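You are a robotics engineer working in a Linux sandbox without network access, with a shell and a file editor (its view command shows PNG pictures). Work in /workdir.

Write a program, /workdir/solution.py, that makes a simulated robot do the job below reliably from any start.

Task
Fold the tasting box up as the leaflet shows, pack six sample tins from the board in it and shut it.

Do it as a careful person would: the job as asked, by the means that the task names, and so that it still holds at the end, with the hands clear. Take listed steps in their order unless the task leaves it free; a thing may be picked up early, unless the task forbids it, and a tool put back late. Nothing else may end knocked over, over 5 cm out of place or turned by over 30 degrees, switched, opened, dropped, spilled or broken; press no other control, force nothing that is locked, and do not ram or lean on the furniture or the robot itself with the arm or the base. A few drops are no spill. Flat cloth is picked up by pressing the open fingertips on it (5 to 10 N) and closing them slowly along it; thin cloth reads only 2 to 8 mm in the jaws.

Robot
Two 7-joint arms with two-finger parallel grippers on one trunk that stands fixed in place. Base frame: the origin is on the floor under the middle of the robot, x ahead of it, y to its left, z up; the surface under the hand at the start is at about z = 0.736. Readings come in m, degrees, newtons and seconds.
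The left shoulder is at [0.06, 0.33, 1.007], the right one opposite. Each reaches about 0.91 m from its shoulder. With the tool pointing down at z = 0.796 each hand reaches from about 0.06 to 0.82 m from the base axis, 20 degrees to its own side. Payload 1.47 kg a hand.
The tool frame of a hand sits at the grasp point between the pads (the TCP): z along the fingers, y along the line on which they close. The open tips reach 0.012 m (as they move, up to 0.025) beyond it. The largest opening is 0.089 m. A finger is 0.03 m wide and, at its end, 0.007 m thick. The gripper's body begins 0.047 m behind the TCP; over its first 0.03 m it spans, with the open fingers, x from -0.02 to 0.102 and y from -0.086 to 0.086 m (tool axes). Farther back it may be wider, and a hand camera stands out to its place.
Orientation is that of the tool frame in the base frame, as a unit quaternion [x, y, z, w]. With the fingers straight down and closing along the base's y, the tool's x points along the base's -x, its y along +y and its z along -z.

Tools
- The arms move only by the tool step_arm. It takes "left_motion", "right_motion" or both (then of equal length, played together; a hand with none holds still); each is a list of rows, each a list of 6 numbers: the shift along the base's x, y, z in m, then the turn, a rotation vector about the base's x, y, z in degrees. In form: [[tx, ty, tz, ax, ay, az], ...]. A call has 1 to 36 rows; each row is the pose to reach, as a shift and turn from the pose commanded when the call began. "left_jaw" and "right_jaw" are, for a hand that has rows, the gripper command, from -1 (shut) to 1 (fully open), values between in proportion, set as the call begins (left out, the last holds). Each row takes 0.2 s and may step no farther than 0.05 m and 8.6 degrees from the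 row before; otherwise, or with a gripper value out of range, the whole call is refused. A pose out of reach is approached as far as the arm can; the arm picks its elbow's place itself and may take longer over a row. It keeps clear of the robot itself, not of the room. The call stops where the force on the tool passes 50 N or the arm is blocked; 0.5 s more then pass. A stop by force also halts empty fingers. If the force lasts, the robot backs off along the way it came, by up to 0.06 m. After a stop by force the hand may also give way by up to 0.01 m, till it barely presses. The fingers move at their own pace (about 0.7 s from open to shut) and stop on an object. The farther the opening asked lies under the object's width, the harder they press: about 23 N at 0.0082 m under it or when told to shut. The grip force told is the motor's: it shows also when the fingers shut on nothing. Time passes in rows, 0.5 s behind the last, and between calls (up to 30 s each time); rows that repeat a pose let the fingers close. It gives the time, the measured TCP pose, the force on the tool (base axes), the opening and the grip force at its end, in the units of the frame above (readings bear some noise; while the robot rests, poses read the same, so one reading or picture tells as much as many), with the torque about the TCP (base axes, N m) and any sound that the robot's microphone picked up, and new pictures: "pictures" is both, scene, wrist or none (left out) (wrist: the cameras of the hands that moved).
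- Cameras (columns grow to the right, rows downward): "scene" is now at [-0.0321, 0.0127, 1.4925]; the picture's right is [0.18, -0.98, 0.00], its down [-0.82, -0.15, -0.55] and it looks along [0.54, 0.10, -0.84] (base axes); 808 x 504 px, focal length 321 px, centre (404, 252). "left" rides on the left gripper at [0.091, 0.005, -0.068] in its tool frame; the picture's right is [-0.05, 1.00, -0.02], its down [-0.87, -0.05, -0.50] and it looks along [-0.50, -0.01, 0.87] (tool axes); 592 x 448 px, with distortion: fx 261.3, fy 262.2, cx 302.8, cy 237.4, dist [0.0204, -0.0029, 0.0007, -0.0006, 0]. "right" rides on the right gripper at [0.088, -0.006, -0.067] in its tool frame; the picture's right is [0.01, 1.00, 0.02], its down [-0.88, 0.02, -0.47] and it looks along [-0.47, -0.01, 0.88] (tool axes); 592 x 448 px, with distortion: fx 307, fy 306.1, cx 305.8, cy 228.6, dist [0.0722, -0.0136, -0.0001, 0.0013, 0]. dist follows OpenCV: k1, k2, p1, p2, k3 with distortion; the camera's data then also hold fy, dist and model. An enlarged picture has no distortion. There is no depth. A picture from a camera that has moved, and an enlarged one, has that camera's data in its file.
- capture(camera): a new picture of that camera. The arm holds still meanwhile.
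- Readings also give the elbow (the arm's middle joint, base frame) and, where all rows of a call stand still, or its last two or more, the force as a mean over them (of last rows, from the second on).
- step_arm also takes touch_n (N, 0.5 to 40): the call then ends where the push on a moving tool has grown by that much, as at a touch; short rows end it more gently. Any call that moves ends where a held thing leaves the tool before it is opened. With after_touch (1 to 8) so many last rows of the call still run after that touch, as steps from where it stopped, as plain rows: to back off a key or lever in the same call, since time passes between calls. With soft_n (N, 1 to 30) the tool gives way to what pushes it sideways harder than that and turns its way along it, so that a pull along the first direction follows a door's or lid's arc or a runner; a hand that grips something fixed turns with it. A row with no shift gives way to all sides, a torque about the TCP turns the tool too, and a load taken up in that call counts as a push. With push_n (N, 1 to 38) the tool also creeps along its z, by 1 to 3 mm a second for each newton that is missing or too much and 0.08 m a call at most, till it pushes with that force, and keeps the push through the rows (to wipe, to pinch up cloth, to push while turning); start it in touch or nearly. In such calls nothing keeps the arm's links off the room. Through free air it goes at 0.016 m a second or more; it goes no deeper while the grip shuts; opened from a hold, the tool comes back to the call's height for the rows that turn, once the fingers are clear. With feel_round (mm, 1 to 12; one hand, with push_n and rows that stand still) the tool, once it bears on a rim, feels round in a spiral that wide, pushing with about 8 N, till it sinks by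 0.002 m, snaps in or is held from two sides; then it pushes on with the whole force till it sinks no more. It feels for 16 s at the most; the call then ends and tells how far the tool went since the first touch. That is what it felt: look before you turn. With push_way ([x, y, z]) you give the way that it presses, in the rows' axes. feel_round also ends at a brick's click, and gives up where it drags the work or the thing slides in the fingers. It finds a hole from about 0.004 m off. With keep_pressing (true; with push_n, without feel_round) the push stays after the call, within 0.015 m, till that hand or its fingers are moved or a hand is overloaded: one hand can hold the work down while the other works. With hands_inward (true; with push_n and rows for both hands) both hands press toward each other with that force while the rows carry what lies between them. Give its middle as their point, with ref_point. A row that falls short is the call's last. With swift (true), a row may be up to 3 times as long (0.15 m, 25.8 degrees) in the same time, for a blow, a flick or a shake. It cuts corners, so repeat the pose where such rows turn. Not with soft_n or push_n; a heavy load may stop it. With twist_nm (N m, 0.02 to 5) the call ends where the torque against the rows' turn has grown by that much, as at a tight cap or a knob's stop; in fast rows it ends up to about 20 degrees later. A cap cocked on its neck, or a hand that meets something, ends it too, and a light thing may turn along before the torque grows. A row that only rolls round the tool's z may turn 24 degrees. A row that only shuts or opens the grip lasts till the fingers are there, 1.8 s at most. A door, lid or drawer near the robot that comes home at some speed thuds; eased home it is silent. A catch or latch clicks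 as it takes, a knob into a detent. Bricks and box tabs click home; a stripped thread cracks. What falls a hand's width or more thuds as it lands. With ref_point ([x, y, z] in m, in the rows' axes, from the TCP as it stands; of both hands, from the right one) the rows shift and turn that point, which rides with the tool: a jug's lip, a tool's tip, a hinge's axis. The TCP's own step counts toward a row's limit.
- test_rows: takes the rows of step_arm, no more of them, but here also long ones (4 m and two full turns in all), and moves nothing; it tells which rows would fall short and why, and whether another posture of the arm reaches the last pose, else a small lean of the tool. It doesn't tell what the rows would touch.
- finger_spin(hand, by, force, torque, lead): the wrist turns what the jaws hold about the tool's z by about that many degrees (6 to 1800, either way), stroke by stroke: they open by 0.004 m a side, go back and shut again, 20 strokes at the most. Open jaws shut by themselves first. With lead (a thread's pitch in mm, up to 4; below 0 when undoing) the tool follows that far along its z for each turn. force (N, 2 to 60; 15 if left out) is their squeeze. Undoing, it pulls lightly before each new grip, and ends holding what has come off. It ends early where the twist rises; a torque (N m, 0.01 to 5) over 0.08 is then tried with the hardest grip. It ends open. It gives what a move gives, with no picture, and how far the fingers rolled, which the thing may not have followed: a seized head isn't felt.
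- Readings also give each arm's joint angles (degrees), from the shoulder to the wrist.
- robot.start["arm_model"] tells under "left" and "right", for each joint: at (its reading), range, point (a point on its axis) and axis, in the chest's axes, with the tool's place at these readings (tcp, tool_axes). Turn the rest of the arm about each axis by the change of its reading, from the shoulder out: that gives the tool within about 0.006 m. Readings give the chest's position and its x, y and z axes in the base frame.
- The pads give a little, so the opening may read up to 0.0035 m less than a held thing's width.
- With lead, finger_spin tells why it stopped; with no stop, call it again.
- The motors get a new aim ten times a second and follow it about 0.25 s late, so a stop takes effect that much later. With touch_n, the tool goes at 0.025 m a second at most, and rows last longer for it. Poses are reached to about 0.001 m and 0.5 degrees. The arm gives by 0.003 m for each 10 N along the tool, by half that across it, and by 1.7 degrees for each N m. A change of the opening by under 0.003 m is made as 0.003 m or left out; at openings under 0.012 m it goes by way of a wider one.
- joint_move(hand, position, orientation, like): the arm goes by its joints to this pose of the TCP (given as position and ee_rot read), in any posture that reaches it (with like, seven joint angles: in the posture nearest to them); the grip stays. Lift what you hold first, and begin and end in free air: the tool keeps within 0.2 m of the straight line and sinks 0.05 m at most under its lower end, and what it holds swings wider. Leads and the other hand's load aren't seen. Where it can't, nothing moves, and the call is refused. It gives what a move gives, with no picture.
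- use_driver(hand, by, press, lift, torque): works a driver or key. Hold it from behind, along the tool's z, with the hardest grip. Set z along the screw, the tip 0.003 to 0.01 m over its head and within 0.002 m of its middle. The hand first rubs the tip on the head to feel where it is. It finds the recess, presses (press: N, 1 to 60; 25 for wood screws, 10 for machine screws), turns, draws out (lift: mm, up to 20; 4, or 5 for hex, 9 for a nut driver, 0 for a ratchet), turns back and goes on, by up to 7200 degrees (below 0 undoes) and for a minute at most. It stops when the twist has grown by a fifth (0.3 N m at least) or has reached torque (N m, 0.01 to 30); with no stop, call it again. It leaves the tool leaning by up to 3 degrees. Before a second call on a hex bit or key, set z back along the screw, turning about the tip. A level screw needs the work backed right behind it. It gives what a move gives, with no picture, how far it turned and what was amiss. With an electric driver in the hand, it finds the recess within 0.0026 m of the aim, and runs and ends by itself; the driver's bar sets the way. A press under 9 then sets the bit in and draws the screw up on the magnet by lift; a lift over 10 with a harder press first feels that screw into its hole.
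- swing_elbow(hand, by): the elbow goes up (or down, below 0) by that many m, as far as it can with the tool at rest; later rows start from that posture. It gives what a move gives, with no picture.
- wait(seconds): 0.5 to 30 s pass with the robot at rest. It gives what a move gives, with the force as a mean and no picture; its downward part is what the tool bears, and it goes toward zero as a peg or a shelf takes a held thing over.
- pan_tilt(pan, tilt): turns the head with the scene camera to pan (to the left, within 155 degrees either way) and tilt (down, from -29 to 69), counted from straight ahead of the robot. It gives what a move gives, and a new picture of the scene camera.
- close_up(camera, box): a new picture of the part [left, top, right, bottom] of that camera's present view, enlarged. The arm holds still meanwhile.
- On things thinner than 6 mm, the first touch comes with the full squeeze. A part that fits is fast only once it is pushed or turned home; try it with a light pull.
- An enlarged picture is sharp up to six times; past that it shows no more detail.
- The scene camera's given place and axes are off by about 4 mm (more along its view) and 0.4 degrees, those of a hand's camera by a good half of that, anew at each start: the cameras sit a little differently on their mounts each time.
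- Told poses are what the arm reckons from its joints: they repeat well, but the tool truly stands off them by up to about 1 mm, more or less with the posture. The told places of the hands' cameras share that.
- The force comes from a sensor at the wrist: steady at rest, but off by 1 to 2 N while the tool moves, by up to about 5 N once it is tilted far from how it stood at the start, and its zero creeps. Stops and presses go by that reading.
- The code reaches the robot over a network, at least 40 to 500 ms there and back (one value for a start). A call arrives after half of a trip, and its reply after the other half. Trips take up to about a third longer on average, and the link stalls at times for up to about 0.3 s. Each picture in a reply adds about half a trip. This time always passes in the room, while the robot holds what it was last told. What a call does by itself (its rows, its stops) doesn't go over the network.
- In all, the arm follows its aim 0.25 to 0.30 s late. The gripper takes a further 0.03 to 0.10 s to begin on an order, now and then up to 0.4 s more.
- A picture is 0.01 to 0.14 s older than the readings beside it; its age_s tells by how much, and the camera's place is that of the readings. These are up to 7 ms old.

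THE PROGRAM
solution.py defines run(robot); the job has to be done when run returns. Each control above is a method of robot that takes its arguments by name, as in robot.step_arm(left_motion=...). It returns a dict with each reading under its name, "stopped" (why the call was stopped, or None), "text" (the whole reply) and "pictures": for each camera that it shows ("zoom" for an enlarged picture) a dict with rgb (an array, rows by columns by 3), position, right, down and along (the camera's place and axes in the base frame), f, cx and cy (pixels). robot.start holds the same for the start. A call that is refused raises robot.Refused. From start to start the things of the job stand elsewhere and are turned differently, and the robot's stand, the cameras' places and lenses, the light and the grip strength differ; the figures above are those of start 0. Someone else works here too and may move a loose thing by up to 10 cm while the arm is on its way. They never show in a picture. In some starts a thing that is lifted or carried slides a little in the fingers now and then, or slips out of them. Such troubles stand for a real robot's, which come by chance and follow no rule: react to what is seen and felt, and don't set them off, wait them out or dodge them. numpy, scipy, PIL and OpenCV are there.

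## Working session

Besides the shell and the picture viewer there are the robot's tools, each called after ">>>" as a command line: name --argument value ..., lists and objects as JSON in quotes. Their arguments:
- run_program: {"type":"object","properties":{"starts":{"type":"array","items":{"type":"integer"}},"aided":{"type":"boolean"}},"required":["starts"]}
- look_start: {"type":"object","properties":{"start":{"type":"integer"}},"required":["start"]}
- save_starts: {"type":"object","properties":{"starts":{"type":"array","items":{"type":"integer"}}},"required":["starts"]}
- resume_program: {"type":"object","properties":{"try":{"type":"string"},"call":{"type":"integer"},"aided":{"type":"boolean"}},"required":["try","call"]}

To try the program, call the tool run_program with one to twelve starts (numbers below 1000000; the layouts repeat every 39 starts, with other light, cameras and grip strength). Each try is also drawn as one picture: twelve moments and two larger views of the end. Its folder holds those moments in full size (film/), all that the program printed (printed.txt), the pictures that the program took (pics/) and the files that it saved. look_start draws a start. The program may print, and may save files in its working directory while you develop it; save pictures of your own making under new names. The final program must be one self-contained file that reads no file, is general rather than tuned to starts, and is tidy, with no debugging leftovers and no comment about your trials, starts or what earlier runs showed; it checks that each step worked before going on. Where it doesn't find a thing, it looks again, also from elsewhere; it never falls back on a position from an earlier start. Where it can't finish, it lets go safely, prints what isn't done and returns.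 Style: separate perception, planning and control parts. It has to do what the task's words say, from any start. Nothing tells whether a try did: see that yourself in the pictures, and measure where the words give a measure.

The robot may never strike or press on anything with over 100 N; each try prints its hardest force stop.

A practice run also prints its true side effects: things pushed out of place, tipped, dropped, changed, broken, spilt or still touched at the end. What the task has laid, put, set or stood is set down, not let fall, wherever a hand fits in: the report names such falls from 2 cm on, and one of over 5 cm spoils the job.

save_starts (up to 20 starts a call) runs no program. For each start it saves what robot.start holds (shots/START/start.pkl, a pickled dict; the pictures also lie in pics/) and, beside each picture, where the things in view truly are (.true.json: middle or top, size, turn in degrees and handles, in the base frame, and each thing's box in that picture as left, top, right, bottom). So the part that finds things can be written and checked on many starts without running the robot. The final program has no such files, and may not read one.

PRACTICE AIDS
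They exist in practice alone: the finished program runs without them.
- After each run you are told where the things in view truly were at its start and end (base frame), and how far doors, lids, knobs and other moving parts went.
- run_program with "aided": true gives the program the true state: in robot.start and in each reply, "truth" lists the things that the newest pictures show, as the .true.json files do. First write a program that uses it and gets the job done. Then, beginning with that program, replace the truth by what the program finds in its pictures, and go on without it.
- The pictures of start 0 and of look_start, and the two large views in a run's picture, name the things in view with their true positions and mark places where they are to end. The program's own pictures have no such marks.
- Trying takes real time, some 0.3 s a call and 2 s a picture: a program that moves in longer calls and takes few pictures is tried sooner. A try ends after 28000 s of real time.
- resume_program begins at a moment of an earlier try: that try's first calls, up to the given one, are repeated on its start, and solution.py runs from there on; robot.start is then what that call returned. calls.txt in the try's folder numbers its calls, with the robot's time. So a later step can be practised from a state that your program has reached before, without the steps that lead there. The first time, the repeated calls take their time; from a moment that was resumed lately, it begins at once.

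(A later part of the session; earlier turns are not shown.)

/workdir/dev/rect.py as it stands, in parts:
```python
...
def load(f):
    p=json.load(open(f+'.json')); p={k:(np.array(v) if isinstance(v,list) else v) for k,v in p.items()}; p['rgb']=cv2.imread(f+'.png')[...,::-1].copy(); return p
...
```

View /workdir/view/a.png

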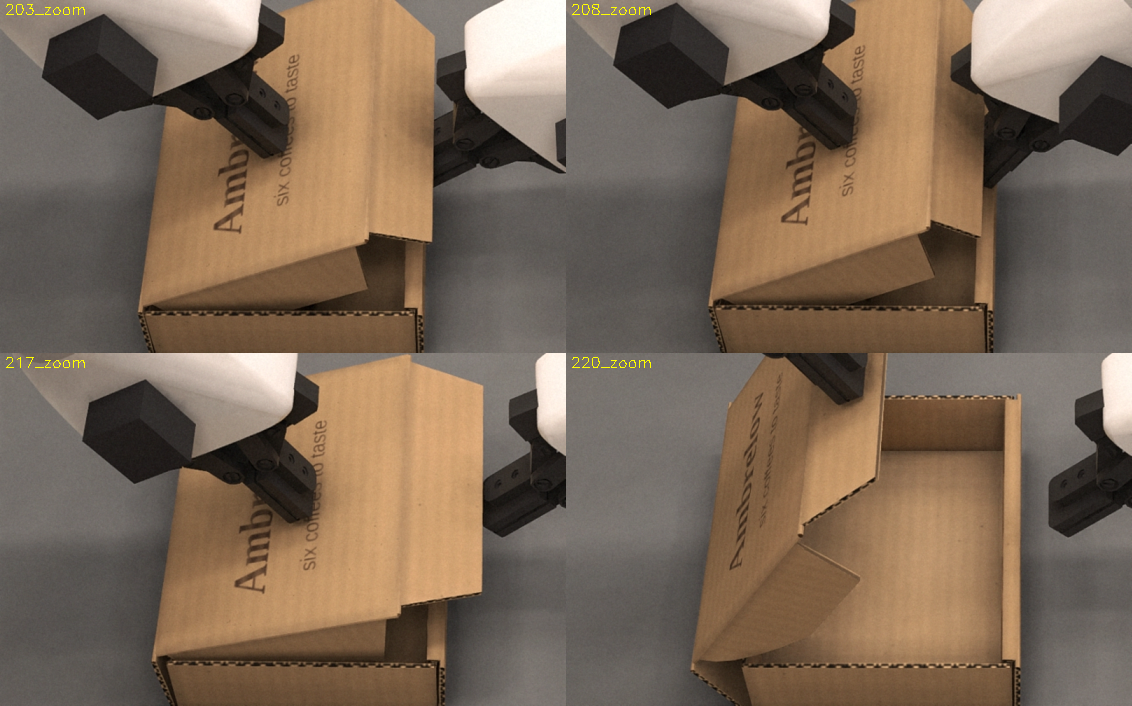

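```bash
cd /workdir && ls . src dev && cat src/a_geometry.py
```

```text
.:
__pycache__
dev
pics
runs
shots
solution.py
src
start0
view

dev:
aid.py
e1.py
e10.py
e11.py
e12.py
e2.py
e3.py
e4.py
e5.py
e6.py
e7.py
e8.py
e9.py
job1.py
job2.py
last.sh
lib0.py
mk.sh
mos.py
rect.py
survey.py
t1.py
t2.py
t3.py
top.py

src:
a_geometry.py
d_control.py
"""Fold the tasting box, pack six sample tins in it and shut it.

Lengths are in mm and angles in degrees. The box frame has its origin on the table under the
middle of the box's floor, U toward the lid, V to the left of U and Z up.
"""
from collections import namedtuple

import cv2
import numpy as np
from scipy import ndimage, optimize
from scipy.spatial.transform import Rotation

# ======================================================================================
# Geometry
# ======================================================================================

U, V, Z = np.eye(3)
Pose = namedtuple("Pose", "p R")


class Failure(Exception):
    """A step of the job did not work."""


def sin(angle):
    return np.sin(np.radians(angle))


def cos(angle):
    return np.cos(np.radians(angle))


def bearing(vector):
    return np.degrees(np.arctan2(vector[1], vector[0]))


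def wrap(angle):
    return (angle + 180) % 360 - 180


def unit(vector):
    return np.asarray(vector, float) / np.linalg.norm(vector)


def turn(axis, angle):
    return Rotation.from_rotvec(unit(axis) * angle, degrees=True).as_matrix()


def turn_between(R0, R1):
    return Rotation.from_matrix(R1 @ R0.T).as_rotvec(degrees=True)


def sweep(first, last, step):
    """Evenly spaced values from first to last, at most step apart."""
    return np.linspace(first, last, int(np.ceil(abs(last - first) / step)) + 1)


def attitude(camera, toward=U, lean=0):
    """Fingers down with the hand camera on the given side, the wrist then leant toward a side."""
    x = unit(camera)
    return turn(np.cross(Z, toward), lean) @ np.column_stack([x, np.cross(-Z, x), -Z])


class Frame:
    """An upright frame on the table."""

    def __init__(self, origin, yaw):
        self.origin, self.yaw, self.R = np.array(origin, float), yaw, turn(Z, yaw)

    def world(self, points):
        return self.origin + np.asarray(points, float) @ self.R.T

    def local(self, points):
        return (np.asarray(points, float) - self.origin) @ self.R

    def pose(self, point, R, spot=(0, 0, 0)):
        """The tool pose with attitude R that puts a spot of the tool on a point of this frame."""
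        return Pose(self.world(point) - self.R @ R @ np.asarray(spot, float), self.R @ R)

    def where(self, pose, spot=(0, 0, 0)):
        return self.local(pose.p + pose.R @ np.asarray(spot, float))


OPEN = 89.0


def tip_reach(gap):
    """How far the fingertips stand beyond the tool centre point at this opening."""
    return np.sqrt(55 ** 2 - (gap / 2 - 9) ** 2) - 30


def finger_points(gap):
    """Corner points of both fingers in the tool frame."""
    tip, half = tip_reach(gap), gap / 2
    corners = [(15, half, tip), (15, half + 6, tip), (8, half + 12.7, tip - 8),
               (15, half + 6, tip - 24), (8, half + 12.7, tip - 24)]
    return np.array([(x * a, y * b, z) for x, y, z in corners for a in (1, -1) for b in (1, -1)])


def lowest_spot(R, gap):
    points = finger_points(gap)
    height = (points @ R.T)[:, 2]
    return points[height < height.min() + 0.3].mean(0)


def pad_spot(R, side, gap):
    """The lower edge of the pad of the finger that is on the given side."""
    return np.array([0, np.sign(R[:, 1] @ side) * gap / 2, tip_reach(gap)])


class Flap:
    """A flap that lies flat at first: a point of its crease, the way it points and its length."""

    def __init__(self, name, u, v, out, length):
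        self.name, self.crease, self.out, self.length = name, np.array([u, v, 1.5]), out, length

    def ray(self, angle):
        return self.out * cos(angle) + Z * sin(angle)
```

```bash
cd /workdir && cat src/d_control.py && cat dev/aid.py && cat dev/mk.sh dev/last.sh dev/rect.py
```

```text
# ======================================================================================
# Control: the arms
# ======================================================================================

class Arm:
    """One arm's readings and the pose it was last sent to."""

    def __init__(self, rig, name, side):
        self.rig, self.name, self.side = rig, name, side
        self.shoulder = np.array([60, 330 * side, 1007.0])
        self.aim = self.pose

    def _read(self, key):
        return np.array(self.rig.state[f"{self.name}_{key}"], float)

    @property
    def pose(self):
        return Pose(self._read("position") * 1000, Rotation.from_quat(self._read("ee_rot")).as_matrix())

    @property
    def force(self):
        return self._read("ft_force")

    @property
    def gap(self):
        return float(self._read("finger_gap")) * 1000

    @property
    def roll(self):
        """The last joint's angle, counted like a turn about the vertical."""
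        return self._read("joint angles")[6] * self.side

    def wrist(self, pose):
        return pose.p - 247 * pose.R[:, 2] - self.shoulder

    def shifted(self, shift):
        return Pose(self.aim.p + shift, self.aim.R)

    def go(self, *way, gap=None, **options):
        return self.rig.move({self: way}, {} if gap is None else {self: gap}, **options)

    def rise(self, height, **options):
        """Straight up into free air, where the measured pose is the commanded one."""
        if self.aim.p[2] < height - 1:
            self.go(self.shifted(Z * (height - self.aim.p[2])), **options)
            self.aim = self.pose

    def swing(self, goal):
        """Poses to the goal that turn the hand the way round which its last joint allows."""
        def split(R):
            axis = np.cross(-Z, R[:, 2])
            size = np.linalg.norm(axis)
            tilt = axis / max(size, 1e-9) * np.arctan2(size, -R[2, 2])
            return tilt, bearing(Rotation.from_rotvec(-tilt).apply(R[:, 0]))

        (tilt0, yaw0), (tilt1, yaw1) = split(self.aim.R), split(goal.R)
        roll = self.roll - (bearing(self.wrist(goal)) - bearing(self.wrist(self.aim)))
        change = wrap(yaw1 - yaw0 + roll) - roll
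        return [Pose(self.aim.p + (goal.p - self.aim.p) * k,
                     Rotation.from_rotvec(tilt0 + (tilt1 - tilt0) * k).as_matrix()
                     @ turn(Z, yaw0 + change * k) @ attitude(U))
                for k in np.linspace(0, 1, int(abs(change) / 20) + 2)[1:]]

    def travel(self, goal, height, gap=None):
        """Up to a safe height, and across to above the goal."""
        self.rise(height)
        above = Pose(np.array([*goal.p[:2], max(height, goal.p[2])]), goal.R)
        if self.go(*self.swing(above), gap=gap, step=60, angle=21, swift=True)["stopped"]:
            raise Failure(f"the {self.name} hand met something on its way")


class Rig:
    """Both arms: turns ways through poses into rows."""

    ROWS = 36

    def __init__(self, robot):
        self.robot, self.state = robot, robot.start
        self.left, self.right = Arm(self, "left", 1), Arm(self, "right", -1)
        self.arms = (self.left, self.right)

    def other(self, arm):
        return self.right if arm is self.left else self.left

    def wait(self, seconds):
        self.state = self.robot.wait(seconds=seconds)

    def _rows(self, ways, step, angle):
        rows, last = {arm: [] for arm in ways}, [arm.aim for arm in ways]
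        for poses in zip(*ways.values()):
            legs = [(b.p - a.p, turn_between(a.R, b.R)) for a, b in zip(last, poses)]
            size = max(max(np.linalg.norm(d) / step, np.linalg.norm(w) / angle) for d, w in legs)
            for k in np.linspace(0, 1, max(1, int(np.ceil(size - 1e-6))) + 1)[1:]:
                for arm, a, (d, w) in zip(ways, last, legs):
                    rows[arm].append(Pose(a.p + d * k, Rotation.from_rotvec(w * k, degrees=True).as_matrix() @ a.R))
            last = poses
        return rows

    def move(self, ways, gaps=None, step=40, angle=8, **options):
        """Move the given arms together, each through its list of poses."""
        rows = self._rows(ways, step, angle)
        jaws = {f"{arm.name}_jaw": float(np.clip(gap / OPEN * 2 - 1, -1, 1)) for arm, gap in (gaps or {}).items()}
        for first in range(0, len(next(iter(rows.values()))), self.ROWS):
            part = {arm: poses[first:first + self.ROWS] for arm, poses in rows.items()}
            motions = {f"{arm.name}_motion": [[*((q.p - arm.aim.p) / 1000).tolist(),
                                               *turn_between(arm.aim.R, q.R).tolist()] for q in poses]
                       for arm, poses in part.items()}
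            self.state = self.robot.step_arm(**motions, **jaws, **options)
            jaws = {}
            for arm, poses in part.items():
                arm.aim = arm.pose if self.state["stopped"] else poses[-1]
            if self.state["stopped"]:
                break
        return self.state



# ---------------- dev only
np.set_printoptions(suppress=True,precision=1,linewidth=170)
SHORT={'left side':'Ls','right side':'Rs','left front ear':'Lfe','right front ear':'Rfe','left back ear':'Lbe','right back ear':'Rbe','front wall':'fw','wall top':'top','inner wall':'in','back wall':'bw','lid':'lid','left lid wing':'Lw','right lid wing':'Rw'}
class Spy:
    def __init__(s,robot):
        s._r=robot; s.truth={}; s.shown={}; s.tins=[]; s.clock=0; s.Refused=robot.Refused; s.n=0
        s.start=robot.start if 'left_position' in robot.start else robot.wait(seconds=0.5)
        s._take(s.start); globals()['SPY']=s
    def _take(s,r):
        s.clock=r.get('clock',s.clock)
        T=r.get('truth') or []
        for t in T: s.truth[t['name'].replace('tasting box ','')]=t
        if any(t['name']=='sample tin' for t in T): s.tins=[t for t in T if t['name']=='sample tin']
        return r
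    def __getattr__(s,name):
        f=getattr(s._r,name)
        def g(**k):
            r=s._take(f(**k)); s.n+=1
            if name in('step_arm','wait'):
                extra=[l for l in r['text'].split('\n') if not l.startswith(('left_','right_','clock','chest','head','left joints','right joints','stops so far'))]
                if extra: print('  >',' | '.join(extra)[:170])
            return r
        return g
def log(*a):
    ch=''
    for n,t in SPY.truth.items():
        if 'now' in t and abs(t['now']-SPY.shown.get(n,0))>0.7: SPY.shown[n]=t['now']; ch+=' %s=%.0f'%(SHORT.get(n,n),t['now'])
    t=SPY.truth.get('tasting box')
    if t:
        b=(t['centre'][0],t['centre'][1],t['yaw'],t['tilt'])
        if b!=SPY.shown.get('box'): SPY.shown['box']=b; ch+=' box%s'%(b,)
    print('%.0f'%SPY.clock,*[round(x,1) if isinstance(x,float) else x for x in a],ch)
def shot(job,pt=(0,0,20),half=160,cam='scene'):
    p=SPY.scene if cam=='scene' else SPY.capture(camera=cam)['pictures'][cam]
    d=job.box.world(pt)/1000-p['position']; z=d@p['along']; u=p['cx']+p['f']*(d@p['right'])/z; v=p['cy']+p['f']*(d@p['down'])/z
    H,W=p['rgb'].shape[:2]; hw=p['f']*half/1000/z; hh=hw*H/W
    SPY.close_up(camera=cam,box=[int(max(0,u-hw)),int(max(0,v-hh)),int(min(W,u+hw)),int(min(H,v+hh))])
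def true_locate(job):
    t=SPY.truth['tasting box']
    if job.box is None: job.z0=t['foot_top_z'][0]*1000
    job.box=Frame([t['centre'][0]*1000,t['centre'][1]*1000,job.z0],t['yaw']+90)
def aided_job(robot):
    spy=Spy(robot); spy.scene=spy.capture(camera='scene')['pictures']['scene']; Job.locate=true_locate
    job=Job(spy); job.locate(); return job
#!/bin/bash
cd /workdir; cat src/a_geometry.py src/d_control.py dev/job2.py dev/aid.py dev/$1.py > solution.py; python3 -m py_compile solution.py; date
#!/bin/bash
cd /workdir; date; d=$(ls -d runs/* | tail -1); head -c -1900 $d/printed.txt | grep -v ': touch' | head -${1:-30}; echo; tail -${2:-14} $d/calls.txt | sed 's/ s step_arm//' | tr '\n' ';'; python3 dev/mos.py ${3:-2} ${4:-0.8} $d/pics/*zoom.png
import json,cv2,numpy as np
from scipy.spatial.transform import Rotation as Rot
def load(f):
    p=json.load(open(f+'.json')); p={k:(np.array(v) if isinstance(v,list) else v) for k,v in p.items()}; p['rgb']=cv2.imread(f+'.png')[...,::-1].copy(); return p
def proj(p,P):
    d=P-p['position']; z=d@p['along']; x=d@p['right']/z; y=d@p['down']/z
    if p.get('dist') is not None:
        k1,k2,p1,p2,k3=p['dist']; r=x*x+y*y; g=1+k1*r+k2*r*r+k3*r**3
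        x,y=x*g+2*p1*x*y+p2*(r+2*x*x),y*g+p1*(r+2*y*y)+2*p2*x*y
    return np.stack([p['cx']+p['f']*x,p['cy']+p.get('fy',p['f'])*y],-1)
def ortho(p,o,u,v,ur,vr,s,grid=10):
    U,V=np.meshgrid(np.arange(ur[0],ur[1],1/s),np.arange(vr[0],vr[1],1/s))
    q=proj(p,o+(U[...,None]*u+V[...,None]*v)/1000).astype(np.float32)
    im=cv2.remap(p['rgb'],q[...,0],q[...,1],cv2.INTER_CUBIC)[...,::-1].copy()
    if grid:
        ov=im.copy()
        for a in range(int(np.ceil(ur[0]/grid))*grid,ur[1],grid):
            x=int((a-ur[0])*s); cv2.line(ov,(x,0),(x,9999),(0,0,255) if a%(5*grid)==0 else (255,255,0),1)
        for a in range(int(np.ceil(vr[0]/grid))*grid,vr[1],grid):
            x=int((a-vr[0])*s); cv2.line(ov,(0,x),(9999,x),(0,0,255) if a%(5*grid)==0 else (255,255,0),1)
        im=cv2.addWeighted(im,0.7,ov,0.3,0)
        for a in range(int(np.ceil(ur[0]/grid/2))*grid*2,ur[1],grid*2): cv2.putText(im,str(a),(int((a-ur[0])*s),10),0,0.35,(0,255,255))
        for a in range(int(np.ceil(vr[0]/grid/2))*grid*2,vr[1],grid*2): cv2.putText(im,str(a),(0,int((a-vr[0])*s)),0,0.35,(0,255,255))
    return im
```

```bash
cd /workdir && cat dev/job1.py
```

```text
class Job:
    HOOK = 34

    def __init__(self, robot):
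        self.rig = Rig(robot)
        self.left, self.right = self.rig.arms
        self.box = None

    def force(self, arm):
        return arm.force @ self.box.R

    def approach(self, arm, goal, gap, clear=105):
        arm.travel(goal, self.box.origin[2] + clear, gap)
        near = [Pose(goal.p + Z * z, goal.R) for z in (14, 4, 0)]
        if arm.go(*near, step=30)["stopped"]:
            raise Failure(f"the {arm.name} hand met something")

    def hold(self, arm, u, v, force=26):
        R = attitude(arm.side * V, arm.side * V, 25)
        self.approach(arm, self.box.pose((u, v, 3), R, lowest_spot(R, 0)), 0)
        arm.go(*[arm.aim] * 5, push_n=force, soft_n=1, keep_pressing=True, push_way=[0, 0, -1])
        arm.aim = arm.pose
        log('hold', self.box.where(arm.pose, lowest_spot(R, 0)), self.force(arm))
        self.locate()

    def lift_edge(self, arm, flap, top=45, preload=7):
        box, R = self.box, self.hook_attitude(arm, flap, 8)
        spot = pad_spot(R, flap.out, self.HOOK)
        outside = flap.crease + flap.out * (flap.length + 5)
        self.approach(arm, box.pose(outside + 4 * Z, R, spot), self.HOOK)
        arm.aim = arm.pose
        zero = self.force(arm)
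        arm.go(box.pose(outside - 3.5 * Z, R, spot), step=3)
        level = box.where(arm.pose, spot)[2] + 0.2 - 1.5
        log('seat', box.where(arm.pose, spot), self.force(arm) - zero)

        def at(angle, depth):
            return box.pose(flap.crease + (flap.length - depth) * flap.ray(angle) + level * flap.ray(angle + 90), R, spot)

        arm.go(at(0, -5), *[at(0, d) for d in sweep(-1, preload, 3)], *[at(a, preload) for a in sweep(0, top, 5)])
        log('lift', box.where(arm.pose, spot), self.force(arm) - zero)
        return (self.force(arm) - zero) @ flap.out > 2

    def hook_attitude(self, arm, flap, lean):
        camera = U if abs(flap.out @ V) > 0.5 else arm.side * V
        return attitude(camera, flap.out, lean)

    def push_pose(self, arm, flap, angle, lean, preload=0, overlap=10):
        R = self.hook_attitude(arm, flap, lean)
        point = (flap.crease + (flap.length - preload) * flap.ray(angle) + 1.5 * flap.ray(angle - 90)
                 - overlap * flap.ray(max(angle, 90 - lean)))
        return self.box.pose(point, R, pad_spot(R, flap.out, self.HOOK))

    def catch_way(self, arm, flap, last, lean=8):
        """From a lifted edge: let it sink, get the pad behind it and push it on to an angle."""
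        at = lambda *a, **k: self.push_pose(arm, flap, *a, **k)
        way = [at(45, 10, -14), at(24, 16, -12), at(12, 16, -10), at(12, 16, -5), at(13, 16, 0), at(14, 16, 3)]
        return way + [at(a, np.interp(a, [15, 50], [16, lean]), np.interp(a, [50, 90], [4, 0])) for a in sweep(19, last, 8)]

    def crease(self, arm, flap, peak, dwell):
        if not self.lift_edge(arm, flap):
            raise Failure('slip')
        self.locate()
        arm.go(*self.catch_way(arm, flap, peak))
        log('peak', self.force(arm))
        self.rig.wait(dwell)
        log('dwell', self.force(arm))
        arm.go(*[self.push_pose(arm, flap, a, 8, np.interp(a, [70, 110], [-14, 0])) for a in sweep(peak - 15, 70, 18)])
        log('rest', self.force(arm))
        self.locate()

    def fold_ears(self, arm, peak=163):
        out = arm.side * V
        R, spot, height = attitude(U, out, 10), np.array([0, 0, tip_reach(0)]), 26
        fingers = (finger_points(0) - spot) @ R.T

        def at(end, angle, radius=42, rise=0):
            ray, normal = (end * U * cos(a) - out * sin(a) for a in (angle, angle + 90))
            crease = 65.5 * end * U + 87.5 * out + (height + rise) * Z
            return self.box.pose(crease + radius * ray - normal * (1.5 + (fingers @ normal).max()), R, spot)

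        for end in (1, -1):
            self.approach(arm, at(end, -48), 0, clear=90)
            arm.go(*[at(end, a) for a in sweep(-30, peak, 13)], *[at(end, peak)] * 5)
            log('ear', self.force(arm))
            arm.go(*[at(end, a) for a in sweep(peak - 18, 76, 20)], at(end, 76, rise=40))
            log('rest')
        wall = lambda v, z: self.box.pose(v * out + z * Z, R, spot)
        reach = (fingers @ -out).max()
        arm.go(wall(115, 66), wall(115, 60), wall(115, 34), *[wall(v + reach, 34) for v in (100, 94, 90, 86, 86, 86, 100)])
        log('nudged')
        self.locate()

    def roll_front(self):
        arm, v = self.left, -46
        if not self.lift_edge(arm, Flap('inner wall', -119.5, v, -U, 52.5), top=52, preload=8):
            raise Failure('slip')
        self.locate()
        at = lambda v, *a: self.push_pose(arm, Flap('front wall', -69, v, -U, 98), *a)
        arm.go(at(v, 22, 10, -7), at(v, 16, 18, -19), at(10, 7, 18, -17), at(10, 7, 18, -6), at(10, 7, 18, 0), at(10, 7.5, 18, 3),
               *[at(10, a, np.interp(a, [20, 70], [18, 0]), 4) for a in sweep(9, 104, 6)])
        log('up', self.force(arm))
        arm.go(*[at(10, a, 0, 3) for a in sweep(92, 45, 12)], at(10, 45, 0, -18))
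        log('rest')
        self.locate()
        self.roll_in()

    def roll_in(self):
        arm, v, gap = self.left, 10, 52
        flap = Flap('front wall', -69, v, -U, 48.3)

        def at(wall, bend, lean):
            R = attitude(V, -U, lean)
            spot = pad_spot(R, U, gap)
            points = finger_points(gap)
            finger = (points[points[:, 1] * spot[1] > 0] - spot) @ R.T
            slope = max(wall + bend, 90 - lean)
            normal = flap.ray(slope + 90)
            edge = flap.crease + flap.length * flap.ray(wall) + 6.3 * flap.ray(wall + bend / 2) + 45 * flap.ray(wall + bend)
            overlap = np.interp(wall + bend, [70, 110], [18, 12])
            return self.box.pose(edge - overlap * flap.ray(slope) - normal * ((finger @ normal).max() - 1), R, spot)

        def point(u, z, lean, gap):
            R = attitude(V, -U, lean)
            return self.box.pose((u, v, z), R, pad_spot(R, U, gap))
        tell = lambda *a: log(*a, arm.gap, self.force(arm), self.box.where(arm.pose, [0, arm.gap / 2, tip_reach(arm.gap)]))
        arm.go(arm.shifted(Z * 35), point(-165, 112, 10, gap), at(30, 18, 15), gap=gap, step=25)
        arm.go(*[at(a, np.interp(a, [40, 60], [18, 35]), np.interp(a, [30, 85], [15, 42])) for a in sweep(36, 90, 7)])
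        tell('up')
        arm.go(*[at(90, a, 42) for a in sweep(42, 70, 8)])
        tell('70')
        arm.go(*[at(90, a, np.interp(a, [70, 110], [42, 20])) for a in sweep(76, 110, 8)])
        tell('110'); SPY.close_up(camera='left',box=[0,0,592,448])
        self.lock()

    def lock(self):
        arm, v = self.left, 10
        def point(u, z, lean, gap):
            R = attitude(V, -U, lean)
            return self.box.pose((u, v, z), R, pad_spot(R, U, gap))
        tell = lambda *a: log(*a, arm.gap, float(arm._read('gripper_force')), self.force(arm), self.box.where(arm.pose, [0, arm.gap / 2, tip_reach(arm.gap)]))
        arm.go(point(-32, 34, 8, 40), point(-32, 24, 0, 40), point(-32, 6, 0, 40), step=6, gap=40)
        tell('down')
        for g in (26, 0):
            arm.go(*[point(-71 + max(g, 12), 6, 0, max(g, 12))] * 3, gap=g)
            tell('gap')
        self.rig.wait(2); tell('w')
        SPY.close_up(camera='left',box=[0,0,592,448])
        if arm.gap > 13:
            for d in (3, 3):
                arm.go(arm.shifted(self.box.R @ (-d * U + Z))); tell('pull')
        arm.go(*[arm.aim] * 2, gap=40)
        log('open')
        arm.rise(self.box.origin[2] + 125)
        self.right.rise(self.box.origin[2] + 105)
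        log('free')
        shot(self, (-50, 0, 30), 130)
```

```bash
cd /workdir && cat dev/job2.py dev/t2.py; cat dev/t1.py
```

```text
class Job:
    def __init__(self, robot):
        self.rig = Rig(robot)
        self.left, self.right = self.rig.arms
        self.box = None

    def force(self, arm):
        return arm.force @ self.box.R

    def level(self, height):
        return self.box.origin[2] + height

    def approach(self, arm, goal, gap, clear=105):
        arm.travel(goal, self.level(clear), gap)
        near = [Pose(goal.p + Z * z, goal.R) for z in (14, 4, 0)]
        if arm.go(*near, step=30)["stopped"]:
            raise Failure(f"the {arm.name} hand met something")

    def hold(self, arm, u, v, force=28):
        R = attitude(V if v > 0 else -V, arm.side * U, 35)
        self.approach(arm, self.box.pose((u, v, 3), R, lowest_spot(R, 0)), 0)
        arm.go(*[arm.aim] * 5, push_n=force, soft_n=1, keep_pressing=True, push_way=[0, 0, -1])
        arm.aim = arm.pose
        log('hold', self.box.where(arm.pose, lowest_spot(R, 0)), self.force(arm))
        self.locate()

    def hook_attitude(self, flap, lean):
        return attitude(U if abs(flap.out @ V) > 0.5 else -V, flap.out, lean)

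    def lift_edge(self, arm, flap, top, preload=7, gap=34):
        box, R = self.box, self.hook_attitude(flap, 8)
        spot = pad_spot(R, flap.out, gap)
        outside = flap.crease + flap.out * (flap.length + 5)
        self.approach(arm, box.pose(outside + 4 * Z, R, spot), gap)
        arm.aim = arm.pose
        zero = self.force(arm)
        arm.go(box.pose(outside - 3.5 * Z, R, spot), step=3)
        level = box.where(arm.pose, spot)[2] + 0.2 - 1.5
        log('seat', box.where(arm.pose, spot), self.force(arm) - zero)

        def at(angle, depth):
            return box.pose(flap.crease + (flap.length - depth) * flap.ray(angle) + level * flap.ray(angle + 90), R, spot)

        arm.go(at(0, -5), *[at(0, d) for d in sweep(-1, preload, 3)], *[at(a, preload) for a in sweep(0, top, 5)])
        log('lift', box.where(arm.pose, spot), self.force(arm) - zero)
        return (self.force(arm) - zero) @ flap.out > 2

    def push_pose(self, flap, angle, lean, preload=0, gap=34, overlap=10):
        R = self.hook_attitude(flap, lean)
        point = (flap.crease + (flap.length - preload) * flap.ray(angle) + 1.5 * flap.ray(angle - 90)
                 - overlap * flap.ray(max(angle, 90 - lean)))
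        return self.box.pose(point, R, pad_spot(R, flap.out, gap))

    def crease(self, arm, flap, peak=164, dwell=5, aside=0, skip=False):
        low = np.degrees(np.arcsin(10.2 / flap.length))
        top = 13 + (low + 6) / 0.57
        if not skip and not self.lift_edge(arm, flap, top):
            raise Failure('slip')
        self.locate()
        way = [self.push_pose(flap, top, 10, -14)]
        flap = Flap(flap.name, *(flap.crease + aside)[:2], flap.out, flap.length)
        at = lambda *a: self.push_pose(flap, *a)
        way += [at(2 * low, 16, -12), at(low, 16, -10), at(low, 16, -5), at(low + 1, 16, 0), at(low + 2, 16, 3)]
        arm.go(*way, *[at(a, np.interp(a, [15, 50, 120], [16, 8, 0]), np.interp(a, [50, 90], [4, 0])) for a in sweep(low + 7, peak, 8)])
        log('peak', self.force(arm))
        if dwell: self.rig.wait(dwell)
        end = 0.57 * (peak - 13) - 12
        arm.go(*[at(a, 0, np.interp(a, [end, end + 40], [-14, 0])) for a in sweep(peak - 15, end, 18)])
        log('rest', self.force(arm))
        self.locate()

    def carry(self, arm, goal):
        R = attitude(-V); spot = np.array([0, 0, tip_reach(10)]); at = (-66, 0, 16)
        self.approach(arm, self.box.pose(at, R, spot), 30)
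        arm.go(arm.aim, gap=0)
        log('pinch', arm.gap)
        a = self.box
        arm.go(*[Frame(a.origin + k * (goal.origin - a.origin), a.yaw + k * (goal.yaw - a.yaw)).pose(at, R, spot) for k in np.linspace(0, 1, 16)])
        arm.go(arm.aim, gap=30)
        self.locate(); log('carried')

    def pinch(self, arm):
        R = attitude(-V); spot = np.array([0, 0, tip_reach(10)]); at = (-66, -20, 16)
        self.approach(arm, self.box.pose(at, R, spot), 30)
        arm.go(arm.aim, gap=0)
        log('pinch', arm.gap); self.locate()

    def lid_pose(self, wall, lid, along, lean, off=0):
        R, spot = attitude(-V, U, lean), np.array([0, 0, tip_reach(0)])
        fingers = (finger_points(0) - spot) @ R.T
        flap = Flap('back wall', 69, 0, U, 48.3)
        slope = max(wall + lid, 90 - lean)
        normal = flap.ray(slope + 90)
        end = flap.crease + flap.length * flap.ray(wall) + 127.7 * flap.ray(wall + lid)
        return self.box.pose(end - (127.7 - along) * flap.ray(slope) - normal * ((fingers @ normal).max() + 1.5 + off), R, spot)

    def brace(self):
        arm = self.right
        R, spot = attitude(-V, -U, 45), np.array([0, 0, tip_reach(0)])
        reach = ((finger_points(0) - spot) @ R.T @ U).max()
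        self.approach(arm, self.box.pose((-78 - reach, 0, 38), R, spot), 0)
        arm.go(self.box.pose((-70.5 - reach, 0, 38), R, spot))

    def raise_lid(self):
        arm = self.left
        self.pinch(self.right)
        spot = np.array([0, 0, tip_reach(3)])
        R0 = turn(U, 5) @ attitude(-U, U, 45)
        hinge, grip = np.array([69, 0, 1.5]), np.array([178, 79.5, 21])
        at = lambda a: self.box.pose(hinge + turn(-V, a) @ (grip - hinge), turn(-V, a) @ R0, spot)
        self.approach(arm, at(0), 24)
        arm.go(arm.aim, gap=0); log('wing', arm.gap)
        arm.go(*[at(a) for a in sweep(0, 68, 7)], *[at(68)] * 8); log('up', self.force(arm))
        arm.go(*[at(a) for a in sweep(68, 30, 7)])
        arm.go(arm.aim, gap=24)
        arm.go(arm.shifted(-45 * arm.aim.R[:, 2])); log('free')
        self.locate()
        arm.travel(self.lid_pose(20, 0, 127, 45, 25), self.level(170), 0)
        arm.go(self.lid_pose(13, 0, 127, 45, 15), *[self.lid_pose(a, np.interp(a, [25, 45], [0, 10]), 105, 45) for a in sweep(13, 92, 7)], step=30)
        log('upright', self.force(arm))
        self.rig.wait(4)
        arm.go(*[self.lid_pose(a, np.interp(a, [50, 90], [0, 10]), 105, 45) for a in sweep(85, 40, 9)]); log('rest')

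    def horn(self, u, z, lean):
        A = attitude(-V, -U, lean)
        return self.box.pose((u, 0, z), A, [0, np.sign(A[:, 1] @ -U) * 6, tip_reach(0)])

    def shut(self):
        arm, R = self.left, self.right
        R.go(R.aim, gap=30)
        self.locate()
        self.approach(R, self.horn(-68, 52, 50), 0)
        R.go(self.horn(-68, 44, 50), step=4); log('horn', self.force(R))
        arm.go(*[self.lid_pose(a, np.interp(a, [50, 90], [0, 8]), 105, 45) for a in sweep(45, 90, 7)])
        arm.go(self.lid_pose(90, 12, 65, 45), step=15); log('slid', self.force(arm))
        for a0, a1 in ((15, 30), (36, 48), (54, 63)):
            arm.go(*[self.lid_pose(90, a, 62 + a / 5, np.interp(a, [15, 70], [45, 30])) for a in sweep(a0, a1, 6)]); log(a1, self.force(arm))
        shot(self, (0, 0, 40), 150)
        self.finish()

    def finish(self):
        L, R = self.left, self.right
        R.go(self.horn(-68, 44, 30), angle=4); log('turned', self.force(R))
        for t in (160, 166):
            L.go(self.lid_pose(90, t - 90, 75, 30), step=4); log(t, self.force(L), self.force(R))
        shot(self, (0, 0, 40), 150)
        R.go(self.horn(-70, 56, 40), self.horn(-110, 60, 45), step=10)
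        for t in (174, 180, 184, 187):
            L.go(self.lid_pose(90, t - 90, 77, 30), step=4); log(t, self.force(L))
            if self.force(L)[2] > 20: break
        self.rig.wait(8); log('dwell')
        L.go(L.shifted(30 * Z), step=3); log('eased'); shot(self, (0, 0, 40), 150)
        L.rise(self.level(190)); log('free')
        self.rig.wait(5); log('later'); shot(self, (0, 0, 40), 150)

    def pack(self):
        arm = self.right
        arm.go(arm.aim, gap=30)
        spots = [(u, v) for u in (29, -25) for v in (-51, 51, 0)]
        SPY.capture(camera='scene')
        tins = [np.array(c) * 1000 for c in ([0.51, -0.141, 0.759], [0.615, -0.201, 0.759], [0.614, -0.107, 0.759], [0.449, -0.199, 0.759], [0.524, -0.21, 0.759], [0.454, -0.116, 0.759])]
        spot = np.array([0, 0, tip_reach(38)])
        for tin, (u, v) in zip(tins, spots):
            def room(yaw):
                y = turn(Z, yaw) @ V
                return min(np.linalg.norm(tin + s * 32 * y - o) for s in (1, -1) for o in tins if o is not tin)
            yaw = max(range(-45, 136, 15), key=room)
            R = attitude(turn(Z, yaw) @ U)
            self.approach(arm, Pose(tin - 5 * Z - R @ spot, R), 54, clear=90)
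            arm.go(arm.aim, gap=0)
            goal = self.box.pose((u, v, 3 + 5.5), attitude(U - V), spot)
            arm.travel(goal, self.level(90))
            f = arm.force
            arm.go(Pose(goal.p + 6 * Z, goal.R), goal, step=25)
            log('set', arm.gap, arm.force - f)
            arm.go(arm.aim, gap=arm.gap + 7)
        arm.rise(self.level(100))
def run(robot):
    j=aided_job(robot); L,R=j.left,j.right
    j.crease(L,Flap('tuck',245,25,U,41),peak=159,dwell=0,aside=-50*V,skip=True)
    L.rise(j.level(120)); R.rise(j.level(105)); j.locate()
    j.raise_lid()
    j.shut()
def run(robot):
    j=aided_job(robot); L,R=j.left,j.right
    side=lambda a:Flap('side',0,86.5*a.side,a.side*V,48.2)
    L.travel(j.box.pose((0,150,120),attitude(U)),j.z0+120)
    j.hold(R,0,-45); j.crease(L,side(L),164,5)
    L.rise(j.z0+105); j.hold(L,0,45); j.crease(R,side(R),164,5)
    j.fold_ear(R,1); j.fold_ear(R,-1)
    j.hold(R,25,-45); j.fold_ear(L,1); j.fold_ear(L,-1); shot(j)
    j.roll_front()
```

```bash
cd /workdir && cat dev/survey.py dev/top.py; ls shots/0 shots/0/pics; python3 - <<'E'
import json,glob,collections
for s in range(40):
    T=[]
    for f in glob.glob(f'shots/{s}/pics/*.true.json'):
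        d=json.load(open(f)); T+= d if isinstance(d,list) else d.get('things',d)
    tins={tuple(t.get('centre',t.get('top',[]))) for t in T if t['name']=='sample tin'}
    print(s,len(tins),sorted({t['name'] for t in T if not t['name'].startswith(('tasting box','sample tin'))})) if s in(0,1,2,24,30) or len(tins)!=6 else None
E
```

```text
import json,glob,pickle,numpy as np,cv2
for s in range(40):
    th={}
    tins=set()
    for c in ['scene','left','right']:
        for t in json.load(open(f'shots/{s}/pics/000_{c}.true.json'))['things']:
            th[t['name']]=t
            if t['name']=='sample tin': tins.add(tuple(t['centre']))
    b=th['tasting box']; fw=th.get('tasting box front wall'); bw=th.get('tasting box back wall')
    a=np.radians(b['yaw']+90); d=[np.cos(a),np.sin(a)]
    print(s,b['centre'],b['size'],b['yaw'],'lid dir %.0f'%np.degrees(np.arctan2(d[1],d[0])),th['tasting box inside']['size'],'board',[th.get('board',{}).get(k) for k in ('centre','size','yaw')],len(tins),th['sample tin']['size'],[n for n in th if not n.startswith('tasting') and n not in('board','sample tin')])
ims=[pickle.load(open(f'shots/{s}/start.pkl','rb'))['pictures']['scene']['rgb'][40:380,130:630] for s in range(40)]
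for k in range(0,40,12):
    sub=ims[k:k+12]
    while len(sub)<12: sub.append(sub[0]*0)
    cv2.imwrite(f'view/sv{k}.png',np.vstack([np.hstack(sub[i:i+4]) for i in (0,4,8)])[...,::-1])
import sys,json,cv2,numpy as np
sys.path.insert(0,'dev'); from rect import *
ims=[]
for s in range(39):
    p=load(f'shots/{s}/pics/000_scene')
    T=[t for c in ('scene','left','right') for t in json.load(open(f'shots/{s}/pics/000_{c}.true.json'))['things']]
    b=[t for t in T if t['name']=='tasting box'][0]; z=b['foot_top_z'][0]
    im=ortho(p,np.array([0,0,z]),np.array([0,-1,0]),np.array([-1,0,0]),(-850,450),(-1100,-180),0.2,0)
    for x in (300,400,500,700): cv2.line(im,(0,(1100-x)//5),(260,(1100-x)//5),(0,255,255) if x==500 else (90,160,90),1) if x in(300,500,700) else 0
    for y in (0,500): cv2.line(im,((850-y)//5,0),((850-y)//5,200),(90,160,90),1)
    cv2.putText(im,str(s),(3,14),0,0.5,(0,0,255),2); ims.append(cv2.copyMakeBorder(im,0,2,0,2,0))
ims+=[ims[0]*0]*3
cv2.imwrite('view/a.png',np.vstack([np.hstack(ims[i:i+7]) for i in range(0,42,7)]))
shots/0:
pics
start.pkl

shots/0/pics:
000_left.json
000_left.png
000_left.true.json
000_right.json
000_right.png
000_right.true.json
000_scene.json
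000_scene.png
000_scene.true.json
0 6 ['board']
1 6 []
2 6 ['board']
24 6 ['board']
30 6 ['board']
```

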